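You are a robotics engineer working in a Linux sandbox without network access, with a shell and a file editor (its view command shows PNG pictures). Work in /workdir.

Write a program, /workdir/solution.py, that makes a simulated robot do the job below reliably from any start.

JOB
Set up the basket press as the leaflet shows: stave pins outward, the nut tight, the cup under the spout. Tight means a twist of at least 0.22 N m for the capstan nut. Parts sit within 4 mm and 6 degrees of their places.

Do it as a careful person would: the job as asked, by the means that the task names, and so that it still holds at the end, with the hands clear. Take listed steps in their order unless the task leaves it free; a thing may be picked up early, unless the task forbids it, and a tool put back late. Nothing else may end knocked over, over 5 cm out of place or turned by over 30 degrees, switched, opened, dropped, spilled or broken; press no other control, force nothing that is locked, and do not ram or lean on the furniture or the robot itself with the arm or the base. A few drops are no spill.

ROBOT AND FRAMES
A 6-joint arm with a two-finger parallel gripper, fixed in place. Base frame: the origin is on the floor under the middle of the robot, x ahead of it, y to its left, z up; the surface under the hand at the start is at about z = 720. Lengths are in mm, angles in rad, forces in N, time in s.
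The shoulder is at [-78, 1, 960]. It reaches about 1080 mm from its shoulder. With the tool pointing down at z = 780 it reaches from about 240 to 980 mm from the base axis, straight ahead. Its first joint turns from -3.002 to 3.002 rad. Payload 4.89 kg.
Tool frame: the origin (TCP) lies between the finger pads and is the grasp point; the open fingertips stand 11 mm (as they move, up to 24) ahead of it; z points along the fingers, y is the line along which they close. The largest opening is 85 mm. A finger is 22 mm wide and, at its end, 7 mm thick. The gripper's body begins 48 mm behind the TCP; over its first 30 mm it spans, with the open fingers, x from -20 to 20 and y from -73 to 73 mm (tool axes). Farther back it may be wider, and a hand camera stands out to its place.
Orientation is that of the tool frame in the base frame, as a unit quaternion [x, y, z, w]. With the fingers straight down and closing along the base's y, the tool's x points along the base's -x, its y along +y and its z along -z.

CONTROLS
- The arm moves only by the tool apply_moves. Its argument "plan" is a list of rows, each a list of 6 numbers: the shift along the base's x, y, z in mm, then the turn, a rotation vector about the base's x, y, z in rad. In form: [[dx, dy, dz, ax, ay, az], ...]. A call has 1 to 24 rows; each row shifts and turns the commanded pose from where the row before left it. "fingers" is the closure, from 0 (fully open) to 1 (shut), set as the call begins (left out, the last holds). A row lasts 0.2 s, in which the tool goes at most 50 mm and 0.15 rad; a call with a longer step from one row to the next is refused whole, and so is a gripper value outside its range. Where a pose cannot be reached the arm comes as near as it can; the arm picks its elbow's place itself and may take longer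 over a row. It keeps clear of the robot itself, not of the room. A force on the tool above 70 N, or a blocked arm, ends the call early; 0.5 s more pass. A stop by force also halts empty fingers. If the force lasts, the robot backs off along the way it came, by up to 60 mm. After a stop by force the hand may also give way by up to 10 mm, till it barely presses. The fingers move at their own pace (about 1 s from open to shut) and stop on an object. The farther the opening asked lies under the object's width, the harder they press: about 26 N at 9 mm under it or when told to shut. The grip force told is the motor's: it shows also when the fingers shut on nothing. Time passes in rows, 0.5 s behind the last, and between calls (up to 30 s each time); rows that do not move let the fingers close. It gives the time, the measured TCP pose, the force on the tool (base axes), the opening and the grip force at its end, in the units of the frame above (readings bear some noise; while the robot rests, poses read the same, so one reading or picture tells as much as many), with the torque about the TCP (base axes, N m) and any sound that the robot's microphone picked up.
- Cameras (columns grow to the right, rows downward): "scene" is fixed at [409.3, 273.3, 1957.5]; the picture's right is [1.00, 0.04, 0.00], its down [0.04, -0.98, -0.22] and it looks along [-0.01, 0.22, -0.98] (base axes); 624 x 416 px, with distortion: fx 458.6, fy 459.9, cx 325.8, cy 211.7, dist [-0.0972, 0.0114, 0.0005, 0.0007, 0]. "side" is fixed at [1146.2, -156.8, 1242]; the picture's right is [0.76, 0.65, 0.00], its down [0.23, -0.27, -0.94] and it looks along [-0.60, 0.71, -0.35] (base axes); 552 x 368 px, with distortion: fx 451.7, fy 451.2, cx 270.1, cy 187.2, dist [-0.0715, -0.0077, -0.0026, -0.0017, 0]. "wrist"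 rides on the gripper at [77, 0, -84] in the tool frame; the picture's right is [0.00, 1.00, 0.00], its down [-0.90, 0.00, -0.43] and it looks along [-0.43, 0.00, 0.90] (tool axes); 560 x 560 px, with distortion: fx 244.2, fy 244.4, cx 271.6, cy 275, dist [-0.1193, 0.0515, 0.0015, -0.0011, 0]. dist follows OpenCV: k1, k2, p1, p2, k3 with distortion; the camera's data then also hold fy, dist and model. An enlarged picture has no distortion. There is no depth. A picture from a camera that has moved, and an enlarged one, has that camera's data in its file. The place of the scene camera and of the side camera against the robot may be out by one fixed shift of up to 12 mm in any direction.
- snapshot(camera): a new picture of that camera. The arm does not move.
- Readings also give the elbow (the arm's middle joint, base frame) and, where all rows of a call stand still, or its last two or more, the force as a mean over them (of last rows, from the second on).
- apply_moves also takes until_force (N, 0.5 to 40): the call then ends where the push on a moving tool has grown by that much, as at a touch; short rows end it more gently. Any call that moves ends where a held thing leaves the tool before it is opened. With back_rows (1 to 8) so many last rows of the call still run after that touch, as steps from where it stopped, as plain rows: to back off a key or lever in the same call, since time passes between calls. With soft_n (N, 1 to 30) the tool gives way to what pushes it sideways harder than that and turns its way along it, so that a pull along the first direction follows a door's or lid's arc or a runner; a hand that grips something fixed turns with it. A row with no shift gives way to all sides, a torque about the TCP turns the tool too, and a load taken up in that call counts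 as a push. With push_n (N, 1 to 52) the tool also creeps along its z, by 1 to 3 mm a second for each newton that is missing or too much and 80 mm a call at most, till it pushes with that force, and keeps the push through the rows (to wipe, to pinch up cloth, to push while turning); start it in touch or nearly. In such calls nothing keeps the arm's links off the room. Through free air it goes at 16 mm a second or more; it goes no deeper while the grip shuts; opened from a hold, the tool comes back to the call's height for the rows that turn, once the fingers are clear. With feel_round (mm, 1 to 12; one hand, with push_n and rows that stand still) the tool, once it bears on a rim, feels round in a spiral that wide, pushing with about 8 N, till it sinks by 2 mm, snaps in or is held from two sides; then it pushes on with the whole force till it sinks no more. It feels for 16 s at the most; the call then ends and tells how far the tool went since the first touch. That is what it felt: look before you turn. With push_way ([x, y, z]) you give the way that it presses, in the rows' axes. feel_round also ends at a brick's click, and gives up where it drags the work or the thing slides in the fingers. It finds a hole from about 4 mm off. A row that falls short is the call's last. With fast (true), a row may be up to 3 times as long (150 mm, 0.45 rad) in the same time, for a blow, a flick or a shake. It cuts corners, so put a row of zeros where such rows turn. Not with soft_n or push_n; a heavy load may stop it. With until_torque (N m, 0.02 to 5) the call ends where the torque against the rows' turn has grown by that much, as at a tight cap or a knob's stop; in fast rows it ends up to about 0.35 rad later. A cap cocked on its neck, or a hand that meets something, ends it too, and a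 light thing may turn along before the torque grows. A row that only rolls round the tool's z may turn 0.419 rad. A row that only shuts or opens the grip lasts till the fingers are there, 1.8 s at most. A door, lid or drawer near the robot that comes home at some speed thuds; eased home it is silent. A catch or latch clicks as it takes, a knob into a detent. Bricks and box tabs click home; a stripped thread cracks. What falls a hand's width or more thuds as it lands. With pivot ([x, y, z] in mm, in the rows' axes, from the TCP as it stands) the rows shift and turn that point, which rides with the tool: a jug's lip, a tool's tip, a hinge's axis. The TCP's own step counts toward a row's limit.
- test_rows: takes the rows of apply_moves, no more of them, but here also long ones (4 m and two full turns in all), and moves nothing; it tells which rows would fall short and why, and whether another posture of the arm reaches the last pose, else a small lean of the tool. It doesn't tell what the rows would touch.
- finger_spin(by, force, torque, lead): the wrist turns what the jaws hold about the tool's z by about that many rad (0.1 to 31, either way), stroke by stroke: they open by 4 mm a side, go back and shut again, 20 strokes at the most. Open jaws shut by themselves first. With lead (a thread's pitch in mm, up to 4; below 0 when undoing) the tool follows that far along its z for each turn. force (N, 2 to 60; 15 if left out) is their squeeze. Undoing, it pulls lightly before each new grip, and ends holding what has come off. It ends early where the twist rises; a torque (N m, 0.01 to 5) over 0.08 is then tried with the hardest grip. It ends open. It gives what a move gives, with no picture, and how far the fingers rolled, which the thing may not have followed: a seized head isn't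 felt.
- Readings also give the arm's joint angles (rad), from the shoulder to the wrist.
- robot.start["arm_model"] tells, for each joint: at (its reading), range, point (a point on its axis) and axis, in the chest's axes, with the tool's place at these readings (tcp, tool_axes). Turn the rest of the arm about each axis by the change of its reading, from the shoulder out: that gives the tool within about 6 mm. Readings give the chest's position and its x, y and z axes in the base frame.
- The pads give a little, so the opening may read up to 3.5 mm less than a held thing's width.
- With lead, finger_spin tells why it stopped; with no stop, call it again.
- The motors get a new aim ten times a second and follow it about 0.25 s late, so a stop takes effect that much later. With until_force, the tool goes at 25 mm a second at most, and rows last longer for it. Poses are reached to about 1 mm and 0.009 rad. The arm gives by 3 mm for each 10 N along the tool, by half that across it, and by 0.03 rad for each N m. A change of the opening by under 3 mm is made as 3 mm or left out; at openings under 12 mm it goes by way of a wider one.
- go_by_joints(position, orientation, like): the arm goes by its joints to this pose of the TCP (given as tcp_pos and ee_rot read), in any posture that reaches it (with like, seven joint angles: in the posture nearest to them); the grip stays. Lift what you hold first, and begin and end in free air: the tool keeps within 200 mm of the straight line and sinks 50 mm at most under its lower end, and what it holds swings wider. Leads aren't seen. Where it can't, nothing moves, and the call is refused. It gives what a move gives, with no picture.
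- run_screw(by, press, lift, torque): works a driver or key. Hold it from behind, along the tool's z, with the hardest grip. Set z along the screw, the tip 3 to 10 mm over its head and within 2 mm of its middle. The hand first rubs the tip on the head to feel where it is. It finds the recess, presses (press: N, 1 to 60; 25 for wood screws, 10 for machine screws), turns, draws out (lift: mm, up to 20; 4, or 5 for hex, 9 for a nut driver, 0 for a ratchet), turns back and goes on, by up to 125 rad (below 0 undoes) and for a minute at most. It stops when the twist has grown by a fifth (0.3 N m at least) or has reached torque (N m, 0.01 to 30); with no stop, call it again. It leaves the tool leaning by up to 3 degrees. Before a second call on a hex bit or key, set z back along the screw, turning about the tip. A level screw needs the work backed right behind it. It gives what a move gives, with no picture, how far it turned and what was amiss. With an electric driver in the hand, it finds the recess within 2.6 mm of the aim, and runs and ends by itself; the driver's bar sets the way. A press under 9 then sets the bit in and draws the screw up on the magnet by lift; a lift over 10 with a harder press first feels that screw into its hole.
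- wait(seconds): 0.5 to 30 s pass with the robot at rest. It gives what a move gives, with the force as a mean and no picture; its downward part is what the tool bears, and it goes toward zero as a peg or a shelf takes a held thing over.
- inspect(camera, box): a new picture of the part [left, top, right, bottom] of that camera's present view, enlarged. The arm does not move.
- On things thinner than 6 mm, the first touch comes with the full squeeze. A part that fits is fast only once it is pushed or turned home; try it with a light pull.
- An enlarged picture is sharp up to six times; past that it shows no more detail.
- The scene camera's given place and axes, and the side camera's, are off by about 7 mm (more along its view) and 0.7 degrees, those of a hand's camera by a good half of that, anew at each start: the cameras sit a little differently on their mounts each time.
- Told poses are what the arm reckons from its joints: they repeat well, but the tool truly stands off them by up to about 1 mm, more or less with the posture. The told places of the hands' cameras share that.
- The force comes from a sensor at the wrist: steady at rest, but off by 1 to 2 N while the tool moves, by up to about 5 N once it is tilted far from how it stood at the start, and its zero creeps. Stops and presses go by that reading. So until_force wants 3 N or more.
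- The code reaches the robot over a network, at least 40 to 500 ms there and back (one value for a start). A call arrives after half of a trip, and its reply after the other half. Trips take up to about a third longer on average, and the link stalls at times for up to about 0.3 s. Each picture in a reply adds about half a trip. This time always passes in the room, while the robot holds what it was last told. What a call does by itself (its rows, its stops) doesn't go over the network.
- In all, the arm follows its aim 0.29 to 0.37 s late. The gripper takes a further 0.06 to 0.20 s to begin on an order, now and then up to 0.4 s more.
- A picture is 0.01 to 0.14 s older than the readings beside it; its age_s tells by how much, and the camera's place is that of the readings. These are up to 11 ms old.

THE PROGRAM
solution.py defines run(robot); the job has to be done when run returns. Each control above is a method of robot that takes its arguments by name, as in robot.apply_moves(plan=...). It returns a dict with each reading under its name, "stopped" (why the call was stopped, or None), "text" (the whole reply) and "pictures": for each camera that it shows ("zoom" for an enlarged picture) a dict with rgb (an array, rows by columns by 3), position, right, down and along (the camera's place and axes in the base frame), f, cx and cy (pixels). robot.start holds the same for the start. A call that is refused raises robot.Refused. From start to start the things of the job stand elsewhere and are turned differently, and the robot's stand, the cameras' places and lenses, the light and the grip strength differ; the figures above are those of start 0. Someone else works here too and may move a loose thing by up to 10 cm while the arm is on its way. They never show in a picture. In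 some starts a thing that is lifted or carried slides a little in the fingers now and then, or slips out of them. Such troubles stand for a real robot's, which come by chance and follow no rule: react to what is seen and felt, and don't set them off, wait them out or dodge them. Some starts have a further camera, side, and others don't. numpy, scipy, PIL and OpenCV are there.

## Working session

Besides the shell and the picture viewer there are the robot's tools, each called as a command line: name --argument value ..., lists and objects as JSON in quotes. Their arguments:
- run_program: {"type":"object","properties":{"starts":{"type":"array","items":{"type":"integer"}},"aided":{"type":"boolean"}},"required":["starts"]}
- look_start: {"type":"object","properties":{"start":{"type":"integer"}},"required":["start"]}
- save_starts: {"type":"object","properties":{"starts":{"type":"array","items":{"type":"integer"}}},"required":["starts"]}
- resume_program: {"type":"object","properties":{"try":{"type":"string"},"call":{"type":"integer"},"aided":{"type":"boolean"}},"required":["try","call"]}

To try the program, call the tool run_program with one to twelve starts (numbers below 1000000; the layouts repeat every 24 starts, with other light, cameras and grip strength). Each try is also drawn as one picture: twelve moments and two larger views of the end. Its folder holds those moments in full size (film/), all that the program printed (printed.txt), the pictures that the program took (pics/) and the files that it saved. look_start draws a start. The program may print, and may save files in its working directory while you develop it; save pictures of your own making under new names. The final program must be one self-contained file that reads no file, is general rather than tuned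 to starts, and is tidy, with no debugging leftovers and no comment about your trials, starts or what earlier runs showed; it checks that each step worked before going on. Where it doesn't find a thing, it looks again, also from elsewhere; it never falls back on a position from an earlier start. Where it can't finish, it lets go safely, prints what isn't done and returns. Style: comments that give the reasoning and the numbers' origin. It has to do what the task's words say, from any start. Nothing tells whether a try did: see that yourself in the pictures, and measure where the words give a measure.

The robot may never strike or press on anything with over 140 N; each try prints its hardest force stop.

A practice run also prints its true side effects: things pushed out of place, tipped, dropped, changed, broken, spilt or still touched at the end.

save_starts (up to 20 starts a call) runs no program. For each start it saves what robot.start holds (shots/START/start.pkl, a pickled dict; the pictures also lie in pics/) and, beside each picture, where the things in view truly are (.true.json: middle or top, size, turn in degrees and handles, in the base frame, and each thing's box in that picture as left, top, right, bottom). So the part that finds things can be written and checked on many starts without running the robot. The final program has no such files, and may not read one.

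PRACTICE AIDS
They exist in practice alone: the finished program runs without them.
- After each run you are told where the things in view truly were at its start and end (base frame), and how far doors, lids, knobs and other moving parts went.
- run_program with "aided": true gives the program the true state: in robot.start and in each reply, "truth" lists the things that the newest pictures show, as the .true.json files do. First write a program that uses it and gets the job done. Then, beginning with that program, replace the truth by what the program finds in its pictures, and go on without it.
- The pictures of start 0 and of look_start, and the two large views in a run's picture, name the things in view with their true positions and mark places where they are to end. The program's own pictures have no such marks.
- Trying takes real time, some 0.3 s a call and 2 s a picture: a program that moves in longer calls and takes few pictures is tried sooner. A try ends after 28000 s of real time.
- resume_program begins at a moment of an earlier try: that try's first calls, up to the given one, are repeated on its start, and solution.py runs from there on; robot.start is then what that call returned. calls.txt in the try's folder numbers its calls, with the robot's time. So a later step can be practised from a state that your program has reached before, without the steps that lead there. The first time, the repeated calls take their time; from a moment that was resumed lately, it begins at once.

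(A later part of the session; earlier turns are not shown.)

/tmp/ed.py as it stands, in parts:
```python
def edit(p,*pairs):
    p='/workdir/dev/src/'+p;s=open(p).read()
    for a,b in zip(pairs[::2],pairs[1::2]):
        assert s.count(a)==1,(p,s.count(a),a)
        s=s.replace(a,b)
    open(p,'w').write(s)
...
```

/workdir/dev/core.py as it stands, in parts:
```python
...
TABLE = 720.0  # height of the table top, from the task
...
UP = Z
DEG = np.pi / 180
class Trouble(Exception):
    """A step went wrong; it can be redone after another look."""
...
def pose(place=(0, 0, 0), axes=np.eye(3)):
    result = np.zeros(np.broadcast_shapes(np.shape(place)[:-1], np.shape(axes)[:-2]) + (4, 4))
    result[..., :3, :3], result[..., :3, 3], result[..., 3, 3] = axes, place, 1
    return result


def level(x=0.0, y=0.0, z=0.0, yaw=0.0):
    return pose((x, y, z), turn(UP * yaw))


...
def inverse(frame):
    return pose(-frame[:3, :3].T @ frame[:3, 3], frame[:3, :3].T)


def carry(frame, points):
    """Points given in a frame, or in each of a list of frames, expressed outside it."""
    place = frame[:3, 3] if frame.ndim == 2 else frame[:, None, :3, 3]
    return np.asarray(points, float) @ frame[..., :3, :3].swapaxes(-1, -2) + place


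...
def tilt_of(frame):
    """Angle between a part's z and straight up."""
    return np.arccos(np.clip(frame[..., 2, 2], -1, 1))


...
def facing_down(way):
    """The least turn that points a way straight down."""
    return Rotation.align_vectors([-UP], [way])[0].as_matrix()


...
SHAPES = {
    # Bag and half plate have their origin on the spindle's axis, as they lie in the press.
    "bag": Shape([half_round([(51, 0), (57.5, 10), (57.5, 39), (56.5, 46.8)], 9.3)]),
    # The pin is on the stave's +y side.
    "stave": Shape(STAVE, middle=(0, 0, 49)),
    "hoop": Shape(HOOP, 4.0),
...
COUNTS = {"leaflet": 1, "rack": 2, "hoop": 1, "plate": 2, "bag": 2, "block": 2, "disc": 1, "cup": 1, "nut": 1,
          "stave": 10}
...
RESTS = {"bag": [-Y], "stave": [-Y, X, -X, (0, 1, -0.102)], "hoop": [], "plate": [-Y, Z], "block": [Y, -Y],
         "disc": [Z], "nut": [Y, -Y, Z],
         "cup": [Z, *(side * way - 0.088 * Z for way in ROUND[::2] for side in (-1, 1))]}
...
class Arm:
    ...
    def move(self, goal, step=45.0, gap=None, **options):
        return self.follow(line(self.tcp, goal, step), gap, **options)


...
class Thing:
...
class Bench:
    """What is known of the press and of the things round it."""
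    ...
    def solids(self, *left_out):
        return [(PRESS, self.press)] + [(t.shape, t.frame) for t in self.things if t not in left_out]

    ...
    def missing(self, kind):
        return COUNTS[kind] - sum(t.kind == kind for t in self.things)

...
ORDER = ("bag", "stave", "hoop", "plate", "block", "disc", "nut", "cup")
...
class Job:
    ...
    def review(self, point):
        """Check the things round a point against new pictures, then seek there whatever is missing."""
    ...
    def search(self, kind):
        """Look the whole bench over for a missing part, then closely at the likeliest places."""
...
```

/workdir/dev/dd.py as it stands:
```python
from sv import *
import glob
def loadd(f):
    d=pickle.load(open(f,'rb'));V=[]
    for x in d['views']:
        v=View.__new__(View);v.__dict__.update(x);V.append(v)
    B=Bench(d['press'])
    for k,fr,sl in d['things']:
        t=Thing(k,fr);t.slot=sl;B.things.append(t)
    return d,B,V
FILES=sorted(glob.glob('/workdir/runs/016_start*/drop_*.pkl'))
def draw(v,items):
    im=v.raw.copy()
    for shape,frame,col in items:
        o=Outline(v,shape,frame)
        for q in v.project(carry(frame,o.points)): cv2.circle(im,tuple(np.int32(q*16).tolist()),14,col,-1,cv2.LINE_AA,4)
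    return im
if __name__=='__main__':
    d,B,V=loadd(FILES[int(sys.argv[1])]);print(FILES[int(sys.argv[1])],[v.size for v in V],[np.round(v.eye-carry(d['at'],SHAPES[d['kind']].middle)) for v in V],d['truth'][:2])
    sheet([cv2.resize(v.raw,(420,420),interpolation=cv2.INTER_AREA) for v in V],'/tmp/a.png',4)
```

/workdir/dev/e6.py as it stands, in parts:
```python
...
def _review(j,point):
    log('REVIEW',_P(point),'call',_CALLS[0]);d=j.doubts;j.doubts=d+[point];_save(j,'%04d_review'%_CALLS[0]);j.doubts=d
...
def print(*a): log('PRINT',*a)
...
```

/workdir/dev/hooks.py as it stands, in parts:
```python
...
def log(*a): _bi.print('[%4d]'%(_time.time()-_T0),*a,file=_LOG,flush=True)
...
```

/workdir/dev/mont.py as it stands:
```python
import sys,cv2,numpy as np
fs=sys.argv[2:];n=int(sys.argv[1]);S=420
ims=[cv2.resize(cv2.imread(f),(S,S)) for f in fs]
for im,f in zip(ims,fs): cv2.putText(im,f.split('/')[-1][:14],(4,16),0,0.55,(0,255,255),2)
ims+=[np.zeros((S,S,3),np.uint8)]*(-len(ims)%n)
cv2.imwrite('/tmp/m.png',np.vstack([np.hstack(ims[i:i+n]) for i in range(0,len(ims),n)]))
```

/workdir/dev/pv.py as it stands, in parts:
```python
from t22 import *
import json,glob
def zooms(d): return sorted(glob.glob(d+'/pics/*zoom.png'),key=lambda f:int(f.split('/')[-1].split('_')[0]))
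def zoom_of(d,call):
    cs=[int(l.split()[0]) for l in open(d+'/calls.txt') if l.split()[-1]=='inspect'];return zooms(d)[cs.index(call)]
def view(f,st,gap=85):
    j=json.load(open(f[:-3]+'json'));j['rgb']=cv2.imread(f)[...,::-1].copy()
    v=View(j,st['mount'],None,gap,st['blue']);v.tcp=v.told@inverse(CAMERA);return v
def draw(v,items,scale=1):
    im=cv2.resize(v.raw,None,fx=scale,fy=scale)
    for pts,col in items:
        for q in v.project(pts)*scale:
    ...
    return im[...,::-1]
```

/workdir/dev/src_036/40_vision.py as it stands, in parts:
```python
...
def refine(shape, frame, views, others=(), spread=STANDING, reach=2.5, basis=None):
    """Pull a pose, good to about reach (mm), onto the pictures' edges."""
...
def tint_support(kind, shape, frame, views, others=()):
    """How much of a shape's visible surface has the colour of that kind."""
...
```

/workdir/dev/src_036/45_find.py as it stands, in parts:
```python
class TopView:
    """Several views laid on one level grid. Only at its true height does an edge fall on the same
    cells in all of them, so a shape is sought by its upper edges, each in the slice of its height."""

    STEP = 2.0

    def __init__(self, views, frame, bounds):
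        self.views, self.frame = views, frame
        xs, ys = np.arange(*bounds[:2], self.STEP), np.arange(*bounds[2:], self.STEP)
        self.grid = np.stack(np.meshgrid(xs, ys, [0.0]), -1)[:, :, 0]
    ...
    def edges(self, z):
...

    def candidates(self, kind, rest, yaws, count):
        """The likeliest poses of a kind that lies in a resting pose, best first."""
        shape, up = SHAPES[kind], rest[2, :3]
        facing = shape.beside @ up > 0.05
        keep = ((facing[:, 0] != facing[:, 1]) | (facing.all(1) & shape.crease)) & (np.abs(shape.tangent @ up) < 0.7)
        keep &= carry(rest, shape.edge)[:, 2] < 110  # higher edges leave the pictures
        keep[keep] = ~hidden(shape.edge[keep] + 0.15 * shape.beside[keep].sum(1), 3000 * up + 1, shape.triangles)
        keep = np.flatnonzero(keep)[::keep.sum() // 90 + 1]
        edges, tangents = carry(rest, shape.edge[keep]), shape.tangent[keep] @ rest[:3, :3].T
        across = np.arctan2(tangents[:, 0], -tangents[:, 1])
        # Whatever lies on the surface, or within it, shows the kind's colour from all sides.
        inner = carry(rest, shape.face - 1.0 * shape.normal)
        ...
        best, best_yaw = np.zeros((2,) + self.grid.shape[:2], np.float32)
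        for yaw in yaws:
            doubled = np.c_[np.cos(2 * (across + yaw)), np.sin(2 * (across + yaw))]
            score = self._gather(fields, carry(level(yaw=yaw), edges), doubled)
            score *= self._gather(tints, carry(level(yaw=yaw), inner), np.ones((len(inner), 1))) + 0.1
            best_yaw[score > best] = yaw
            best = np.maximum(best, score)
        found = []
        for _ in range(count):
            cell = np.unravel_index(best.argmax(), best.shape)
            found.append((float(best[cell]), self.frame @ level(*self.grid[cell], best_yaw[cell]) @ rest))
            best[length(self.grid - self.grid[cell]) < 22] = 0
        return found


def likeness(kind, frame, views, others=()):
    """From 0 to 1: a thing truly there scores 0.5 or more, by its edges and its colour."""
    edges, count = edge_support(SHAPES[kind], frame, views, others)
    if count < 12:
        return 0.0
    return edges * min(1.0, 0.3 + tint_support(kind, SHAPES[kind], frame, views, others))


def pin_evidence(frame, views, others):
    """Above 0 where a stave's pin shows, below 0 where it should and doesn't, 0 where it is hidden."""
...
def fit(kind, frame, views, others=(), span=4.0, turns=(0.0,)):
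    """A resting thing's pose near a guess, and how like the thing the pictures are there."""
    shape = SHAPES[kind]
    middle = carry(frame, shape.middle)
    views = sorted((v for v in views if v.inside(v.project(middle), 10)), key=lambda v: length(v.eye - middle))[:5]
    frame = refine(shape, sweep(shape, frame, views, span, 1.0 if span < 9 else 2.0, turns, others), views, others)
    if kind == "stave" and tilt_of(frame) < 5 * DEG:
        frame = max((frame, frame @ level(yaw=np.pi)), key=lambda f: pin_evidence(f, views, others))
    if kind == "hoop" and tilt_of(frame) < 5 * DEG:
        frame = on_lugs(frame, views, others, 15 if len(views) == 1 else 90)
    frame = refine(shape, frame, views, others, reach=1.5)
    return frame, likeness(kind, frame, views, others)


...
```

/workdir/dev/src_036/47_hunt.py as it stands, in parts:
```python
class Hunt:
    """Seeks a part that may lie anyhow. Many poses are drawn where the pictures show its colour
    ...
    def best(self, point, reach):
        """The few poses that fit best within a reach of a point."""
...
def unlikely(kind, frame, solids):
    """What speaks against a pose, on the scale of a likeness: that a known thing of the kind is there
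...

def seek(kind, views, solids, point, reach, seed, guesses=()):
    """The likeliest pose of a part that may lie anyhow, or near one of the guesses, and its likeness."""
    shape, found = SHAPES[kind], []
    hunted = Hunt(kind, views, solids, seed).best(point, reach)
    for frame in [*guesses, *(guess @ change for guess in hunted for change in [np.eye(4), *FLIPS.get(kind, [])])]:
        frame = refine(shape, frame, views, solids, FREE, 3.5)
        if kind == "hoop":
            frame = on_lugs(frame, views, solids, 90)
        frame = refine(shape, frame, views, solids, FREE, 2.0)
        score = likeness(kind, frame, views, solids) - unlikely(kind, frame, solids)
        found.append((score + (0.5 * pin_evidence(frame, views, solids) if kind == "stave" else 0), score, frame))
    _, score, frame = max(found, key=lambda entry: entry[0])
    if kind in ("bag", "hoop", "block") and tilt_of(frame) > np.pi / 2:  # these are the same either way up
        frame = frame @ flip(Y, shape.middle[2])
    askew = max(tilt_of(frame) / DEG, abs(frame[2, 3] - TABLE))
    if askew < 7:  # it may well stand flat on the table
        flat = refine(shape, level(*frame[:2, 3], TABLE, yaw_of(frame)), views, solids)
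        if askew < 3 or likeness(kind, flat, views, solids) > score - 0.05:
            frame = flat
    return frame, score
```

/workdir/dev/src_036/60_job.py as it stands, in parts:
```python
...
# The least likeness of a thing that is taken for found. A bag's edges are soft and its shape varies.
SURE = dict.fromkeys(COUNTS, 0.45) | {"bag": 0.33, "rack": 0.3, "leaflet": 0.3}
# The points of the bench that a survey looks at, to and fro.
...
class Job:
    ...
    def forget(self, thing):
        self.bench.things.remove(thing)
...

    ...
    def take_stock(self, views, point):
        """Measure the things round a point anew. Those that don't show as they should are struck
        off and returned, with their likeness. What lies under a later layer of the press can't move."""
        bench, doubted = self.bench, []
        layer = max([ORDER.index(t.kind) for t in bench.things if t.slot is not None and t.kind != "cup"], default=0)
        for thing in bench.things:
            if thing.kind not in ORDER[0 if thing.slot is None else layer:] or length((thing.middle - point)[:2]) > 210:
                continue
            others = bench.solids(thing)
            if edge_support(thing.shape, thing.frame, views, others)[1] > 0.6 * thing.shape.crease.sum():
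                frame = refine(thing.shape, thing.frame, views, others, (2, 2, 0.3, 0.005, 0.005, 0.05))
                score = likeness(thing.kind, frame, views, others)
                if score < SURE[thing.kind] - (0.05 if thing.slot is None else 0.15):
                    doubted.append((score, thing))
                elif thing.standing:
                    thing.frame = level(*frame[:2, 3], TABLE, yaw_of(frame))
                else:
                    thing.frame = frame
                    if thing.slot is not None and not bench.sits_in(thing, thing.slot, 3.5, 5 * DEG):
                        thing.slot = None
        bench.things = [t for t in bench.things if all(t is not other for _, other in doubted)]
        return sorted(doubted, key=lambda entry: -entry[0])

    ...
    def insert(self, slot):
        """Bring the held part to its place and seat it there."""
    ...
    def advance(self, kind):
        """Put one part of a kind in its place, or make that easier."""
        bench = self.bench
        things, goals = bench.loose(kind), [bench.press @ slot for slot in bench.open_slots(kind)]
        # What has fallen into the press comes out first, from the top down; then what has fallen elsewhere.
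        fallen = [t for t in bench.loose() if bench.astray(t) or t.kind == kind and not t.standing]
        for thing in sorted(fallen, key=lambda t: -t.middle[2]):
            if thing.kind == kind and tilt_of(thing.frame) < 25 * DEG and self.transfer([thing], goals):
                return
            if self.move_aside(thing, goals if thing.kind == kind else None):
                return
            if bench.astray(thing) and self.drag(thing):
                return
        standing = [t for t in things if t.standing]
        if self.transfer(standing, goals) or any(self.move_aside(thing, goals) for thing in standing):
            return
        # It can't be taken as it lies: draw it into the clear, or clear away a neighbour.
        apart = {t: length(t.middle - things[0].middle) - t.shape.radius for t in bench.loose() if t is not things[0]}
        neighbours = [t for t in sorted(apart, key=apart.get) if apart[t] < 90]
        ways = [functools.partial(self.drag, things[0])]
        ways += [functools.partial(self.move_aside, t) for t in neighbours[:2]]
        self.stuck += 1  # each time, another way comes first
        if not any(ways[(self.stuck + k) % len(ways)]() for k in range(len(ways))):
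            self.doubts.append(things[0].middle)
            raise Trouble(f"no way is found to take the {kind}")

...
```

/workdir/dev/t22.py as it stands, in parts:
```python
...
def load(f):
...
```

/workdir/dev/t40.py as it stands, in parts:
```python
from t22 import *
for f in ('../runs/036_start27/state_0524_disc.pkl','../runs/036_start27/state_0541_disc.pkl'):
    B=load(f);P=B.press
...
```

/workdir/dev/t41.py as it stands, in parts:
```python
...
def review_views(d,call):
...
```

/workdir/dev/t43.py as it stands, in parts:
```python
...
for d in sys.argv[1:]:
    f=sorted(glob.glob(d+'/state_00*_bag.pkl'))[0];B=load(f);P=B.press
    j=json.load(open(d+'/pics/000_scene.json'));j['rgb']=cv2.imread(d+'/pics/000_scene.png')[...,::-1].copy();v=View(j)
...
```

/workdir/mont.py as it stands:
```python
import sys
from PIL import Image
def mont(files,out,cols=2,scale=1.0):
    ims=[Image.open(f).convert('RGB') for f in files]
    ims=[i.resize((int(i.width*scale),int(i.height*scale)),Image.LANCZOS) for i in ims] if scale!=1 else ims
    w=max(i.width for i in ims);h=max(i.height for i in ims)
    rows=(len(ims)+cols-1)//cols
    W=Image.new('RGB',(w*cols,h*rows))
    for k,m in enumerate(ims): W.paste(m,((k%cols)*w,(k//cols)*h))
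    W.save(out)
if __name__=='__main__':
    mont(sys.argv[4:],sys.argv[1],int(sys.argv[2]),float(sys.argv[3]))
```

View /tmp/m.png

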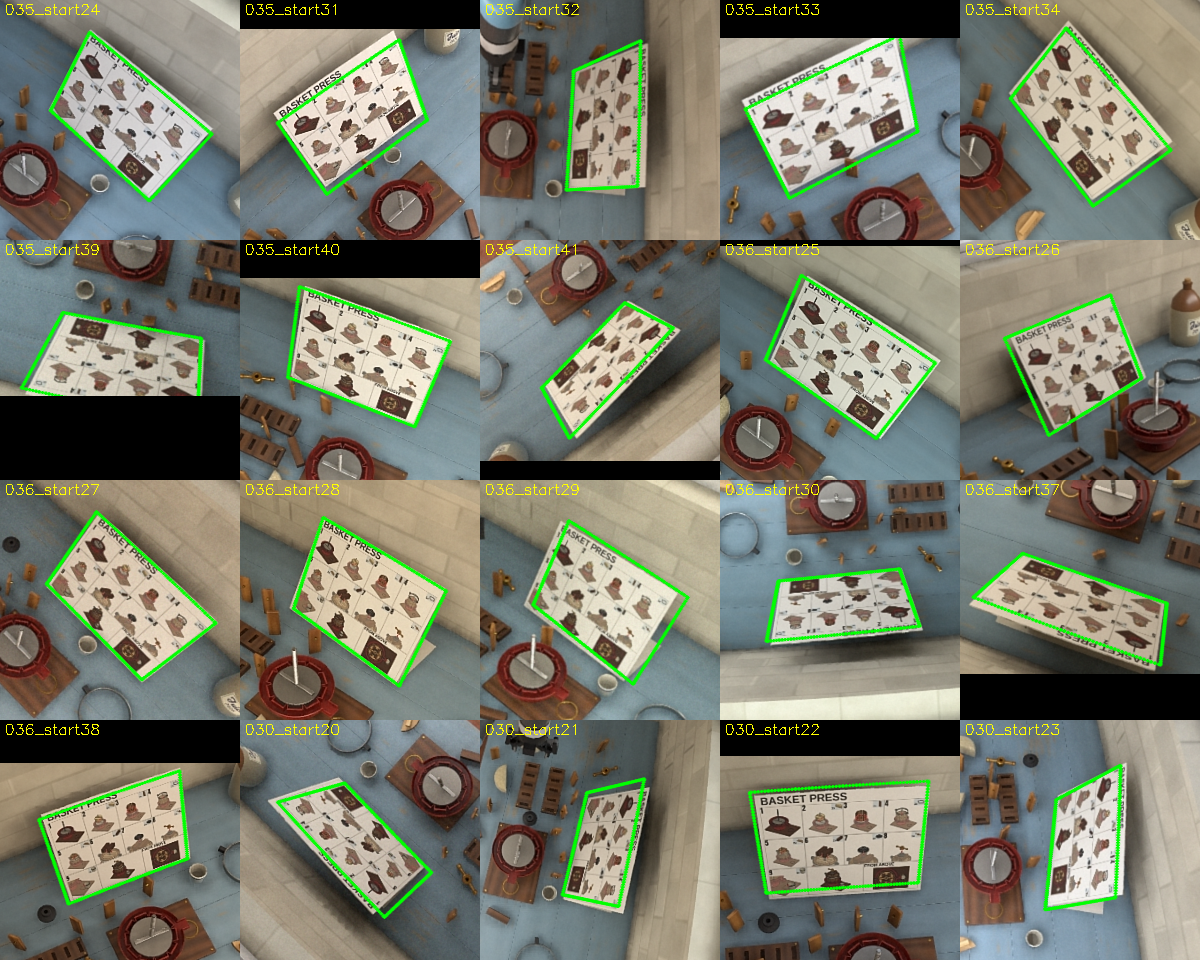

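```bash
cd /workdir/dev; cat > /tmp/e.py <<'E'
import sys;sys.path.insert(0,'/tmp')
from ed import *
edit('45_find.py',
'''    def candidates(self, kind, rest, yaws, count):
        """The likeliest poses of a kind that lies in a resting pose, best first."""
        shape, up = SHAPES[kind], rest[2, :3]
''','''    def candidates(self, kind, down=-Z):
        """The likeliest poses of a kind that rests on the table with that way of its own down, best first."""
        shape, axes = SHAPES[kind], facing_down(down)
        rest, up = pose((*-(axes @ shape.middle)[:2], -(shape.hull @ axes[2]).min()), axes), axes[2]
        yaws = np.arange(0, 2 * np.pi, yaw_step(kind))
        if abs(up[2]) > 0.99:  # some kinds always stand much one way, some look the same after a turn
            yaws = {"leaflet": np.arange(-14, 15) * DEG, **dict.fromkeys(("rack", "disc", "cup"), [0.0]),
                    **dict.fromkeys(("hoop", "block", "nut"), yaws[yaws < np.pi])}.get(kind, yaws)
''',
'''        for _ in range(count):
            cell = np.unravel_index(best.argmax(), best.shape)
            found.append((float(best[cell]), self.frame @ level(*self.grid[cell], best_yaw[cell]) @ rest))
''','''        for _ in range(COUNTS[kind] + 3):
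            cell = np.unravel_index(best.argmax(), best.shape)
            found.append(self.frame @ level(*self.grid[cell], best_yaw[cell]) @ rest)
''',
'''class TopView:
''','''def yaw_step(kind):
    """A turn that moves a kind's ends by some 4 mm."""
    return np.clip(250 / SHAPES[kind].radius, 3, 10) * DEG


class TopView:
''',
'''    if count < 12:
        return 0.0
    return edges * min(1.0, 0.3 + tint_support(kind, SHAPES[kind], frame, views, others))
''','''    if count < 12:
        return 0.0
    # A few edges may fit by chance. Each further view of a thing in the open adds over 0.2 of its edges.
    edges *= count / max(count, 0.14 * (len(views) - 1) * SHAPES[kind].crease.sum())
    return edges * min(1.0, 0.3 + tint_support(kind, SHAPES[kind], frame, views, others))
''')
edit('47_hunt.py',
'''    hunted = Hunt(kind, views, solids, seed).best(point, reach)
''','''    hunted = [*Hunt(kind, views, solids, seed).best(point, reach), *at_rest(kind, views, solids, point, reach)]
''',
'''def seek(kind''','''def at_rest(kind, views, solids, point, reach):
    """The few likeliest poses of a part that rests on the bare table. These go by its edges,
    where the hunt may be misled by a stain of its colour."""
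    top, frames = TopView(views, level(*point[:2], TABLE), (-reach, reach) * 2), []
    for down in [-Z, *RESTS[kind][:4]]:  # the cup's further ways are all alike
        vacant = (frame for frame in top.candidates(kind, down) if unlikely(kind, frame, solids) < 0.3)
        frames += [refine(SHAPES[kind], frame, views, solids) for frame in itertools.islice(vacant, 2)]
    return sorted(frames, key=lambda frame: -likeness(kind, frame, views, solids))[:2]


def seek(kind''')
edit('60_job.py',
'''        shape = SHAPES[kind]
        rest = pose(-shape.middle * (1, 1, 0))
        yaws = {"rack": [0], "leaflet": np.arange(-14, 15), "disc": [0], "cup": [0]}.get(kind)
        step = np.clip(250 / shape.radius, 3, 10)
        yaws = np.arange(0, 360 if kind in ("bag", "plate", "stave") else 180, step) if yaws is None else yaws
        found, turns = [], np.array([-0.5, 0, 0.5]) * step * DEG
        for _, frame in top.candidates(kind, rest, np.array(yaws) * DEG, COUNTS[kind] + 3):
''','''        shape, found, turns = SHAPES[kind], [], np.array([-0.5, 0, 0.5]) * yaw_step(kind)
        for frame in top.candidates(kind):
''',
'"rack": 0.3, "leaflet": 0.3}','"rack": 0.25, "leaflet": 0.15}',
'''        off and returned, with their likeness. What lies under a later layer of the press can't move."""
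        bench, doubted = self.bench, []
        layer = max([ORDER.index(t.kind) for t in bench.things if t.slot is not None and t.kind != "cup"], default=0)
''','''        off and returned, with their likeness. What lies under a later layer, or is on the spindle, can't move."""
        bench, doubted = self.bench, []
        seated = [t.kind for t in bench.things if t.slot is not None and t.kind != "cup"]
        layer = max([ORDER.index(kind) + (kind in ("disc", "nut")) for kind in seated], default=0)
''',
'''            self.doubts.append(things[0].middle)
            raise Trouble(f"no way''','''            self.forget(things[0])  # it may have been seen wrongly
            raise Trouble(f"no way''')
E
python3 /tmp/e.py; python3 build.py hooks.py e6.py; grep -n "def refine" -A32 src/40_vision.py; grep -l "loadd" t*.py; grep -n "candidates" src/*.py
```

```text
174:def refine(shape, frame, views, others=(), spread=STANDING, reach=2.5, basis=None):
175-    """Pull a pose, good to about reach (mm), onto the pictures' edges."""
176-    basis = pose(carry(frame, shape.middle)) if basis is None else basis
177-    values, now = np.zeros(6), frame
178-    for share in (1.0, 0.7, 0.45, 0.3, 0.0):
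179-        if share in (1.0, 0.45):
180-            outlines = [o for o in (Outline(view, shape, now, others) for view in views) if len(o.points) > 5]
181-        if not outlines:
182-            break
183-        windows = [max(2.0, round(share * reach * o.view.scale(carry(now, shape.middle)))) for o in outlines]
184-        for outline, window in zip(outlines, windows):
185-            outline.match(now, window)
186-        values = solve(lambda v: np.concatenate([o.misfit(nudged(frame, v, basis)) for o in outlines]),
187-                       np.concatenate([o.weights for o in outlines]), spread, max(windows) / 4, values)
188-        now = nudged(frame, values, basis)
189-    return now
190-
191-
192-def sweep(shape, frame, views, span, step, turns=(0.0,), others=(), basis=None):
193-    """Try shifts within +-span and the given turns, in the x-y plane of basis (else a level one).
194-    Returns the pose whose edges fit best."""
195-    middle = carry(frame, shape.middle)
196-    basis = pose(middle) if basis is None else basis
197-    steps = np.arange(-span, span + 1e-6, step)
198-    shifts = np.array([(x, y, 0) for x in steps for y in steps]) @ basis[:3, :3].T
199-    fields = [cv2.GaussianBlur(view.grain, (0, 0), max(0.6, 0.45 * step * view.scale(middle))) for view in views]
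200-    best, best_score = frame, -np.inf
201-    for angle in turns:
202-        turned = nudged(frame, (0, 0, 0, 0, 0, angle), basis)
203-        scores, count = np.zeros(len(shifts)), 1
204-        for view, field in zip(views, fields):
205-            outline = Outline(view, shape, turned, others)
206-            if len(outline.points) > 5:
t14.py
t15.py
t16.py
t17.py
t18.py
src/30_arm.py:70:    candidates = shifted(tcp, np.outer(sorted(range(-500, 500, 5), key=abs), outward))
src/30_arm.py:71:    return candidates[np.argmax(joints(candidates)[1] > 0)]
src/45_find.py:71:    def candidates(self, kind, down=-Z):
src/47_hunt.py:175:        vacant = (frame for frame in top.candidates(kind, down) if unlikely(kind, frame, solids) < 0.3)
src/60_job.py:156:        for frame in top.candidates(kind):
```

```bash
cd /workdir/dev; cat t16.py | head -40; cat > t44.py <<'E'
from t41 import *
import core
for call in (829,860,917):
    B,vs,p,st=review_views('../runs/036_start37',call);P=B.press
    p=p*(1,1,0)+(TABLE+30)*UP
    t0=time.time();f,s=seek('cup',vs,B.solids(),p,190,0)
    print(call,carry(inverse(P)@f,SHAPES['cup'].middle).round(1),round(tilt_of(f)/DEG),'%.2f %.1fs'%(s,time.time()-t0))
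E
python3 t44.py
```

```text
from dd import *
import time,types
NAMES={'press stave':'stave','steel hoop':'hoop','pulp bag':'bag','half plate':'plate','pressing block':'block'}
run=sys.argv[1];ims=[];J=Job.__new__(Job);J.bench=None
for i,f in enumerate(FILES):
    if 'start%s/'%run not in f: continue
    d,B,V=loadd(f);k=d['kind'];t0=time.time();p=carry(d['at'],SHAPES[k].middle)*(1,1,0)+750*UP
    if J.bench is None: J.bench=B
    else:
        gone=[t for t in prev if all(length(t.middle-u.middle)>5 for u in B.things)]
        J.bench.things=[t for t in J.bench.things if all(length(t.middle-u.middle)>8 for u in gone)]
    prev=[Thing(t.kind,t.frame) for t in B.things]
    J.arm=types.SimpleNamespace(reply={'t':float(i)});old=list(J.bench.things)
    doubted,rest=J.take_stock(V,p);new=[t for t in J.bench.things if t not in old]
    T={(NAMES[t['name']],)+tuple(t['centre']):t for t in d['truth'][-16:]}
    miss=[(key,t['tilt']) for key,t in T.items() if length((np.array(key[1:])-p)[:2])<190 and not any(u.kind==key[0] and length(u.middle-key[1:])<6 for u in J.bench.things)]
    print(i,k,'%.0fs'%(time.time()-t0),'doubted',[t.kind for t in doubted],'new',[(t.kind,round(tilt_of(t.frame)/DEG),round(float(likeness(t.kind,t.frame,V,J.bench.solids(t))),2)) for t in new],'rest',{k:round(float(s),2) for k,(_,s) in rest.items()},'MISS' if miss else '',miss or '',flush=True)
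    pickle.dump(dict(press=B.press,things=[(t.kind,t.frame,t in new) for t in J.bench.things]),open('/workdir/dev/drops/%02d.pkl'%i,'wb'))
    im=draw(V[-1],[(t.shape,t.frame,(0,255,0)) for t in new]+[(t.shape,t.frame,(255,0,0)) for t in doubted]);cv2.putText(im,'%d %s'%(i,k),(3,26),0,1,(255,255,0),2)
    ims.append(cv2.resize(im,(400,400),interpolation=cv2.INTER_AREA))
sheet(ims,'/tmp/a%s.png'%run,4)
829 [275.2 120.8  21.1] 0 0.75 5.1s
860 [280.2 -96.   24.5] 86 0.68 5.0s
917 [280.  -96.1  24.7] 86 0.67 5.0s
```

```bash
cd /workdir/dev; cat src_036/*.py > /tmp/core_old.py; cat > t45.py <<'E'
from t41 import *
import core,types,re
sys.path.insert(0,'/tmp');import core_old
def do(C,d,call):
    B,vs,p,st=review_views(d,call)
    Bn=C.Bench(B.press)
    for t in B.things:
        u=C.Thing(t.kind,t.frame);u.slot=t.slot;Bn.things.append(u)
    for v in vs: v.__class__=C.View
    J=C.Job.__new__(C.Job);J.bench=Bn;J.seeds=itertools.count();J.views_round=lambda *a:vs;old=list(Bn.things)
    t0=time.time();J.review(p)
    return [t for t in Bn.things if t not in old],[t.kind for t in old if t not in Bn.things],vs,Bn,time.time()-t0
fs=[f for f in sorted(glob.glob('../runs/0[23]*/state_*_review.pkl'))]
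seen={};sel=[]
for f in fs:
    d=f.rsplit('/',1)[0];B=load(f)
    if not any(B.missing(k) for k in ORDER): continue
    seen[d]=seen.get(d,0)+1
    if seen[d]<=4 and '036_start27' not in d and glob.glob(d+'/state_00*_bag.pkl'): sel.append((d,int(f.split('_')[-2])))
for d,call in sel[int(sys.argv[1])::2]:
    out=[]
    try:
      for C in (core_old,core):
        new,gone,vs,Bn,dt=do(C,d,call)
        out.append(' '.join('%s%s t%d %.2f%s'%(t.kind,np.int32(carry(inverse(Bn.press),t.middle).round()).tolist(),tilt_of(t.frame)/DEG,C.likeness(t.kind,t.frame,vs,Bn.solids(t)),'S' if t.slot is not None else '') for t in new)+(' gone %s'%gone if gone else '')+' %ds'%dt)
    except Exception as e: out.append(repr(e))
    same=len(out)==2 and re.sub(r' 0\.\d\d| \d+s','',out[0])==re.sub(r' 0\.\d\d| \d+s','',out[1])
    print(d[-11:],call,'= '+out[1] if same else ' | '.join(out),flush=True)
E
export OMP_NUM_THREADS=1; (timeout 570 python3 t45.py 0 > /tmp/a.txt 2>&1 & timeout 570 python3 t45.py 1 > /tmp/b.txt 2>&1; wait); cat /tmp/a.txt /tmp/b.txt | sort | cut -c1-210
```

```text
/020_start3 383 = plate[127, -151, 14] t0 0.81 6s
/020_start6 123 = bag[4, -34, 113] t0 0.75 5s
/020_start6 85 = bag[-252, -118, 23] t0 0.75 5s
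/020_start8 549 = block[216, -157, 15] t0 0.89 5s
/020_start9 110 = bag[-507, -200, 25] t81 0.65 5s
/020_start9 136 = bag[-514, -202, 45] t86 0.37 5s
/020_start9 62 = bag[-509, -199, 24] t88 0.50 5s
/020_start9 85 = bag[-515, -204, 49] t85 0.40 5s
/025_start9 201 = stave[-266, 148, 49] t0 0.78 8s
/025_start9 385 = hoop[1, 2, 153] t0 0.75S 20s
020_start10 227 = stave[-148, 142, 5] t90 0.77 stave[-84, 134, 25] t98 0.72 gone ['stave'] 17s
020_start10 256 = stave[-190, -144, 17] t90 0.83 8s
020_start10 284 = stave[-181, -90, 17] t90 0.83 8s
020_start10 313 = stave[-190, -145, 17] t90 0.82 8s
020_start12 361 =  11s
020_start12 376 plate[80, 126, 14] t0 0.74 stave[1, 70, 122] t4 0.53 gone ['plate', 'stave', 'stave'] 57s | plate[80, 126, 14] t0 0.72 gone ['plate', 'stave', 'stave'] 55s
020_start12 434 =  18s
020_start12 448 =  14s
020_start13 80 = bag[-6, 36, 113] t1 0.72 5s
020_start14 130 = stave[-237, -151, 17] t90 0.57 7s
020_start14 161 = stave[-558, -38, 49] t0 0.85 6s
020_start15 358 = hoop[133, 157, 16] t5 0.71 18s
020_start15 383 = hoop[138, 165, 15] t5 0.70 16s
020_start15 453 = plate[484, -126, 14] t0 0.80 5s
020_start15 477 = plate[484, -126, 14] t0 0.81 5s
020_start16 248 = stave[-70, 115, 11] t89 0.69 9s
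020_start16 356 = stave[-69, 116, 10] t89 0.73 8s
020_start16 395 = stave[-69, 116, 10] t89 0.75 8s
020_start16 416 = stave[-69, 116, 10] t89 0.76 8s
030_start20 477 = block[-151, 1, 15] t0 0.72 6s
030_start20 584 = nut[-212, 176, 13] t0 0.70 8s
030_start22 236 = stave[-152, 19, 10] t83 0.81 stave[-134, 118, 10] t83 0.76 gone ['stave'] 18s
030_start22 266 = stave[-294, -144, 49] t0 0.88 8s
030_start22 295 = stave[-400, -145, 10] t83 0.88 7s
030_start22 86 = bag[-251, -102, 23] t0 0.76 5s
030_start35 306 = stave[86, -86, 61] t0 0.73 8s
030_start35 799 = cup[128, 8, 36] t6 0.70 6s
035_start31 415 = hoop[2, 2, 153] t0 0.71S 20s
035_start32 161 = stave[21, -166, 10] t83 0.85 9s
035_start32 191 = stave[-536, -40, 49] t0 0.86 7s
035_start32 266 = stave[-353, -23, 23] t89 0.83 6s
035_start32 297 = stave[-535, -40, 49] t0 0.87 7s
035_start34 443 = block[10, -163, 15] t0 0.87 5s
035_start40 435 = hoop[3, -1, 153] t0 0.71 23s
035_start40 494 = stave[-64, -21, 121] t0 0.58S 8s
035_start41 345 = stave[-3, 150, 10] t83 0.86 8s
035_start41 368 = stave[14, 146, 9] t83 0.87 8s
035_start41 391 = stave[22, 141, 9] t83 0.88 9s
035_start41 83 = bag[-344, -108, 23] t0 0.75 5s
036_start25 222 = stave[114, -132, 25] t81 0.63 9s
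036_start25 253 = stave[111, -160, 17] t89 0.68 8s
036_start25 281 = stave[110, -161, 17] t89 0.64 8s
036_start25 313 = stave[110, -159, 49] t0 0.85 8s
036_start26 202 = stave[-201, -68, 18] t103 0.85 8s
036_start26 226 = stave[-207, -127, 5] t89 0.81 8s
036_start26 254 = stave[-265, -145, 49] t0 0.90 6s
036_start26 599 = disc[-123, 93, 17] t14 0.67 5s
036_start29 276 = stave[-377, 79, 26] t72 0.87 7s
036_start29 306 = stave[-549, 49, 49] t0 0.87 7s
036_start29 426 = plate[304, -139, 14] t0 0.83 5s
036_start37 829  3s | cup[275, 121, 21] t0 0.75 5s
036_start37 85 = bag[-381, -139, 23] t0 0.72 5s
```

```bash
cd /workdir/runs; grep -H "PRINT\|GAVE" 03[56]*/log.txt | sed 's/log.txt:\[ *[0-9]*\] PRINT Trying again://' | grep -v "no way is found to take the disc" | awk '{$1=substr($1,1,11)};1' | sort | uniq -c; grep -n -B32 "plate doesn't go" 036_start26/log.txt | grep -v "rows t" | cut -c1-150; grep -A14 "plate doesn't go" 036_start26/log.txt | grep -v "rows t" | cut -c1-150
```

```text
      1 035_start31 the hoop isn't seen in its place.
      1 035_start31 the stave needs another grip.
      1 035_start32 the block has left the fingers.
      1 035_start32 the block isn't between the fingers as planned.
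      2 035_start32 the stave has left the fingers.
      1 035_start34 the block isn't between the fingers as planned.
      5 035_start40 the hand met something on its way.
      1 035_start40 the hoop isn't seen in its place.
      1 035_start40 the stave isn't between the fingers as planned.
      1 035_start41 the bag has left the fingers.
      1 035_start41 the plate has left the fingers.
      1 035_start41 the stave has left the fingers.
      1 036_start25 the cup isn't seen in its place.
      1 036_start25 the hand met something on its way.
      1 036_start25 the stave has left the fingers.
      1 036_start26 the disc has left the fingers.
      1 036_start26 the nut has left the fingers.
      1 036_start26 the plate doesn't go down into its place.
      2 036_start26 the stave has left the fingers.
      1 036_start27 GAVE UP too many steps have failed
      1 036_start27 the plate has left the fingers.
      1 036_start29 the plate isn't between the fingers as planned.
      1 036_start29 the stave has left the fingers.
      1 036_start37 GAVE UP a cup isn't found
      1 036_start37 the bag has left the fingers.
      1 036_start37 the cup has left the fingers.
      1 036_start37 the cup isn't between the fingers as planned.
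      1 036_start37 the nut has left the fingers.
      1 036_start37 the stave has slid too far in the fingers.
218-[ 754]    press [-0.2  -0.08 -0.03]
219-[ 756]    lower 28.6 F [ 0.2  0.2 -2.3]
221-[ 760]    lower 0.3 F [-0.4  0.1 -1.9]
222-[ 763]    fit hoop moved [ 0.71 -1.09  0.   -0.   -0.   -0.4 ] score 0.83 v061
223-[ 763] STEP plate call 447 t 862.9 MB 399
224-[ 769] PICK plate [383.14  35.86  14.05] tilt 0 lean 15 pad [20.78 28.15 26.9 ] w 15.5 31.5 call 447
225-[ 777]    fit plate moved [-0.36 -0.5   0.    0.   -0.    0.06] score 0.89 v062
227-[ 782]    taken sup 0.80
228-[ 783]   INSERT [  0.   0. 140.] 180 call 456
229-[ 792]    load ok [-0.19 -0.49  0.11 -0.21  0.   -0.37] sup 0.50 v063
230-[ 796]    load ok [-0.09 -0.27 -0.07  0.14  0.   -0.17] sup 0.51 v064
231-[ 797]    press [0.04 0.2  0.03]
232-[ 799]    lower 33.2 F [-0.1 -0.3 -0.2]
234-[ 802]    lower 8.1 F [ 0.5 -0.4  0.1]
235-[ 806]    lower 33.3 F [-0.9 -0.4 -0.3]
237-[ 809]    lower 6.6 F [ 0.3 -0.5  1. ]
238-[ 812]    lower 32.8 F [-0.2 -0.5 -0.3]
240-[ 815]    lower 6.3 F [-0.3 -0.1 -0.5]
241-[ 819]    lower 33.9 F [-0.9 -0.3 -0.2]
243-[ 823]    lower 7.1 F [-0.1 -0.3 -0.1]
244-[ 826]    lower 33.0 F [ 0.2  0.1 -0.5]
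246-[ 829]    lower 6.5 F [ 0.   0.1 -0.5]
247-[ 833]    lower 33.2 F [-0.4 -0.3 -0.5]
249-[ 836]    lower 5.8 F [-0.4 -0.3  0.8]
250:[ 837] PRINT Trying again: the plate doesn't go down into its place.
[ 837] PRINT Trying again: the plate doesn't go down into its place.
[ 838]    load ok [ 0.41 -0.03 -0.15  0.3   0.    0.82] sup 0.54 v065
[ 838]   SETDOWN [366.34  91.4   -0.  ] tilt 0 call 490
[ 846]    load ok [-0.04  0.71  0.01 -0.02 -0.   -0.1 ] sup 0.64 v066
[ 848]    lower 17.7 F [-0.1  0.  -0.2]
[ 850]    lower 4.6 F [ 0.4 -0.4  0.6]
[ 853]    fit plate moved [ 0.16  0.5   0.   -0.   -0.    0.04] score 0.78 v067
[ 853] STEP plate call 499 t 966.0 MB 399
[ 857] PICK plate [ 306.35 -101.96   14.05] tilt 0 lean 15 pad [-20.78  28.15  26.9 ] w 15.5 31.5 call 499
[ 864]    fit plate moved [ 0.26  0.02  0.    0.    0.   -0.01] score 0.90 v068
[ 870]    taken sup 0.86
[ 871]   INSERT [  0.   0. 140.] 180 call 508
[ 879]    load ok [ 0.1  -0.06 -0.35  0.7   0.    0.19] sup 0.79 v069
```

```bash
cd /workdir/runs; awk '/^\[2040\]/{f=1} f' 036_start37/log.txt | grep -v "seek\|cand\|twist" | cut -c1-170 | head -50; grep -n -B12 -A12 "nut has left" 036_start37/log.txt | grep -v "seek\|cand\|twist" | cut -c1-170 | head -40
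```

```text
[2049] REVIEW [ 10.76 274.74  20.96] call 1033
[2087] REVIEW [-47.95  -4.01  57.79] call 1047
[2114]    doubted [('disc', [0.0, 1.0, 208.0], np.float64(0.25))]
[2127] STEP cup call 1062 t 2171.4 MB 607
[2150] PICK cup [280.68 -96.53  24.3 ] tilt 87 lean 50 pad [ 0.  0. 30.] w 54.5 70.5 call 1062
[2173]      rows t=2215 3 0 {} -> [276.   -80.25  31.5 ] F [-0.2   3.23  3.29] T [-0.19, -0.35, 0.36] gap 53.2 
[2177]    taken sup 0.72
[2179]   SETDOWN [ 290. -115.    0.] tilt 0 call 1069
[2181]      rows t=2219 22 None {} -> [280.71 -84.25  73.6 ] F [-4.6 -0.1 22.1] T [-0.33, 0.01, 0.31] gap 0.0 stopped in row 5: the held thing left the tool; the commande
[2181] PRINT Trying again: the cup has left the fingers.
[2181] REVIEW [ 284.32 -100.16   65.15] call 1070
[2185]    SHORT at [ 529.9 -615.5 1011.6] 1.913, 1.11] | elbow: [244.8, -268.0, 1233.0] | joints allow a turn about the tool's z of: [1.92, -4.014] | chest position: [-0.
[2206] SEARCH call 1084
[2263] found {'cup': 0} 22
[2299] REVIEW [267.09 -82.75  25.66] call 1127
[2341] REVIEW [267.01 -82.81  26.  ] call 1142
[2366] REVIEW [-710.85  -58.29   40.89] call 1156
[2388] REVIEW [0. 0. 0.] call 1171
[2419] SEARCH call 1186
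[2474] found {'cup': 0} 22
[2510] REVIEW [267.34 -82.72  25.71] call 1228
[2548] REVIEW [267.29 -82.84  25.44] call 1243
[2574] REVIEW [-517.12  214.96   29.04] call 1257
[2599] REVIEW [0. 0. 0.] call 1272
[2624] SEARCH call 1287
[2675] found {'cup': 0} 22
[2713] REVIEW [267.07 -83.    25.45] call 1329
[2751] REVIEW [267.16 -83.01  25.3 ] call 1344
[2775] REVIEW [267.52 -82.93  25.31] call 1358
[2801] REVIEW [0. 0. 0.] call 1372
[2828] SEARCH call 1386
[2879] found {'cup': 0} 22
[2915] REVIEW [267.13 -82.93  25.45] call 1428
[2952] REVIEW [267.22 -82.97  25.19] call 1443
[2977] REVIEW [ 339.69 -209.63   31.93] call 1457
[3001] REVIEW [0. 0. 0.] call 1472
[3026] GAVE UP a cup isn't found
273-[ 936]    press [ 0.24  0.15 -0.1 ]
274-[ 938]    lower 40.1 F [ 0.1  0.3 -1.5]
275-[ 943]      rows t=1036 23 None {'until_force': 4} -> [  0.07   0.53 232.1 ] F [ 0.2  0.1 -2. ] T [-0.02, 0.04, 0.02] gap 29.9 stopped in row 23: touch
276-[ 943]    lower 0.1 F [ 0.2  0.1 -2. ]
277-[ 947]    fit disc moved [ 0.51  0.8   0.    0.    0.   -0.7 ] score 0.43 v080
278-[ 947] STEP nut call 524 t 1041.2 MB 399
279-[ 947] PICK nut [-399.66  191.8    13.5 ] tilt 0 lean 0 pad [ 0.  0. 21.] w 32 48 call 524
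280-[ 951]    fit nut moved [-0.16  0.05  0.    0.   -0.   -0.01] score 0.64 v081
281-[ 956]      rows t=1057 3 0 {} -> [-399.61  191.95   35.1 ] F [0.3  0.44 0.38] T [-0.03, 0.08, 0.04] gap 32.0 
282-[ 957]    taken sup 0.67
283-[ 958]   INSERT [  0.  -0. 217.] -165 call 532
284-[ 960]      rows t=1060 24 None {} -> [-355.12  195.37   56.3 ] F [ 0.2  0.8 -0.3] T [-0.11, 0.06, 0.0] gap 0.0 stopped in row 4: the held thing left the tool; the co
285:[ 960] PRINT Trying again: the nut has left the fingers.
286-[ 960] REVIEW [-354.98  195.13   34.7 ] call 533
288-[ 992] STEP nut call 550 t 1105.2 MB 411
289-[ 992] PICK nut [-392.73  192.35   13.5 ] tilt 0 lean 0 pad [ 0.  0. 21.] w 32 48 call 550
290-[ 997]    fit nut moved [-0.13  0.2   0.   -0.    0.    0.02] score 0.77 v083
291-[1002]      rows t=1123 3 0 {} -> [-393.21  192.36   34.1 ] F [ 0.35 -0.28  0.48] T [-0.02, 0.05, 0.01] gap 32.0 
292-[1003]    taken sup 0.66
293-[1005]   INSERT [  0.  -0. 217.] 15 call 558
294-[1014]    load ok [-0.    0.28 -0.   -0.09 -0.    0.18] sup 0.60 v084
295-[1018]    load ok [ 0.    0.05  0.    0.03 -0.   -0.02] sup 0.61 v085
296-[1019]    press [ 0.11  0.1  -0.23]
297-[1022]    lower 19.7 F [ 0.3  0.4 -1.7]
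```

```bash
cd /workdir/dev; cat > t46.py <<'E'
import glob,re,sys,numpy as np
S={};P={};TK={};LD={}
for f in sorted(glob.glob('../runs/03[056]*/log.txt')+glob.glob('../runs/020*/log.txt')):
    mode=None
    for l in open(f):
        m=re.search(r'PICK (\w+)',l)
        if m: kind=m.group(1);mode='pick';tilt=int(re.search(r'tilt (\d+)',l).group(1))
        if 'INSERT' in l: mode='ins'
        if 'SETDOWN' in l: mode='set'
        m=re.search(r'fit (\w+) moved.*score ([\d.]+) (v\d+)',l)
        if m and mode in('ins','pick'): (S if mode=='ins' else P).setdefault(m.group(1),[]).append((float(m.group(2)),f[8:-8]+':'+m.group(3)))
        m=re.search(r'taken sup ([\d.]+)',l)
        if m and tilt==0: TK.setdefault(kind,[]).append((float(m.group(1)),f[8:-8]))
        m=re.search(r'load .* sup ([\d.]+) (v\d+)',l)
        if m: LD.setdefault(kind,[]).append((float(m.group(1)),f[8:-8]+':'+m.group(2)))
for name,D in (('seated',S),('pre-pick',P),('taken',TK),('load',LD)):
    print(name)
    for k,v in D.items():
        v.sort();print('  ',k,len(v),'med %.2f'%np.median([a for a,_ in v]),' '.join('%.2f(%s)'%(a,b.replace('start','')) for a,b in v[:5]))
E
python3 t46.py
```

```text
seated
   bag 70 med 0.67 0.55(020_15:v008) 0.61(035_40:v008) 0.63(020_12:v008) 0.63(030_18:v008) 0.63(035_31:v009)
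   stave 341 med 0.71 0.43(035_34:v016) 0.48(020_16:v016) 0.51(020_16:v070) 0.51(035_40:v020) 0.51(035_41:v018)
   hoop 34 med 0.77 0.60(035_40:v073) 0.61(030_20:v056) 0.64(020_6:v057) 0.65(030_23:v052) 0.65(030_36:v094)
   plate 65 med 0.84 0.67(020_6:v065) 0.70(020_16:v089) 0.73(020_10:v090) 0.73(035_39:v065) 0.75(035_34:v061)
   block 65 med 0.66 0.25(030_22:v111) 0.39(020_16:v097) 0.50(035_24:v068) 0.54(020_16:v093) 0.55(030_22:v105)
   disc 30 med 0.61 0.32(030_22:v119) 0.43(036_37:v080) 0.47(035_31:v082) 0.48(035_39:v077) 0.52(020_6:v077)
   nut 30 med 0.62 0.58(020_3:v078) 0.58(035_40:v117) 0.59(030_18:v079) 0.59(035_34:v079) 0.60(020_14:v089)
   cup 30 med 0.74 0.55(035_34:v084) 0.66(035_39:v085) 0.68(030_21:v085) 0.69(020_6:v085) 0.71(020_3:v082)
pre-pick
   bag 78 med 0.72 0.53(020_6:v007) 0.56(030_22:v005) 0.59(030_22:v007) 0.62(020_9:v001) 0.62(035_31:v005)
   stave 368 med 0.86 0.56(030_35:v047) 0.58(020_15:v025) 0.59(030_35:v043) 0.59(035_31:v050) 0.59(035_32:v053)
   hoop 47 med 0.70 0.55(020_12:v049) 0.57(035_40:v055) 0.60(035_40:v069) 0.62(020_6:v054) 0.63(020_16:v074)
   plate 107 med 0.86 0.68(030_18:v060) 0.69(030_23:v053) 0.70(030_23:v057) 0.77(020_14:v067) 0.78(020_15:v111)
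   block 71 med 0.86 0.66(020_16:v051) 0.67(020_10:v095) 0.67(020_3:v067) 0.69(020_13:v066) 0.70(020_14:v071)
   disc 31 med 0.66 0.54(020_6:v074) 0.55(035_40:v110) 0.56(035_39:v074) 0.56(035_41:v087) 0.58(030_35:v074)
   nut 35 med 0.68 0.47(036_28:v074) 0.55(030_20:v082) 0.55(035_34:v076) 0.57(036_29:v080) 0.58(030_21:v078)
   cup 32 med 0.76 0.55(035_39:v082) 0.63(035_31:v087) 0.66(035_34:v080) 0.70(020_14:v090) 0.70(035_32:v089)
taken
   bag 36 med 0.59 0.45(035_34) 0.46(036_25) 0.48(035_41) 0.49(035_39) 0.49(036_28)
   stave 175 med 0.80 0.49(035_40) 0.62(035_31) 0.68(035_24) 0.68(035_40) 0.68(036_25)
   hoop 21 med 0.63 0.32(035_39) 0.38(036_37) 0.50(035_40) 0.50(036_29) 0.51(035_40)
   plate 39 med 0.74 0.60(035_40) 0.61(035_40) 0.62(035_40) 0.63(035_40) 0.64(035_40)
   block 32 med 0.80 0.59(035_40) 0.65(036_37) 0.67(035_40) 0.68(035_41) 0.68(036_29)
   disc 15 med 0.65 0.54(035_39) 0.56(036_38) 0.58(035_31) 0.58(035_40) 0.61(035_34)
   nut 18 med 0.72 0.63(035_40) 0.66(036_37) 0.67(036_37) 0.68(036_28) 0.69(035_34)
   cup 15 med 0.68 0.52(035_40) 0.54(035_41) 0.56(035_39) 0.57(035_31) 0.59(035_34)
load
   bag 98 med 0.56 0.32(035_31:v008) 0.32(036_25:v005) 0.33(030_23:v002) 0.34(036_25:v006) 0.36(030_36:v025)
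   stave 511 med 0.75 0.16(030_22:v029) 0.46(035_40:v046) 0.50(030_21:v047) 0.51(035_40:v042) 0.52(036_38:v046)
   hoop 79 med 0.62 0.19(030_20:v051) 0.23(035_41:v062) 0.30(035_39:v055) 0.31(035_39:v056) 0.32(030_36:v074)
   plate 112 med 0.70 0.50(035_40:v075) 0.50(035_40:v084) 0.50(036_26:v063) 0.51(036_26:v064) 0.52(035_31:v068)
   block 99 med 0.72 0.11(030_22:v110) 0.23(030_22:v108) 0.44(035_41:v080) 0.47(035_34:v070) 0.49(035_34:v069)
   disc 46 med 0.55 0.32(036_28:v071) 0.33(036_28:v072) 0.37(035_31:v081) 0.37(036_26:v086) 0.39(036_25:v090)
   nut 48 med 0.62 0.29(035_24:v079) 0.31(035_24:v080) 0.37(036_26:v094) 0.50(030_22:v122) 0.50(030_36:v117)
   cup 50 med 0.62 0.26(036_37:v090) 0.31(035_31:v088) 0.35(035_33:v080) 0.42(036_38:v089) 0.46(035_33:v079)
```

```bash
cd /workdir/runs; python3 ../dev/mont.py 4 036_start37/v080* 035_start31/v082* 036_start28/v074* 036_start28/v071* 035_start24/v079* 035_start39/v055* 035_start31/v088* 035_start34/v016*
```

```text
(no output)
```

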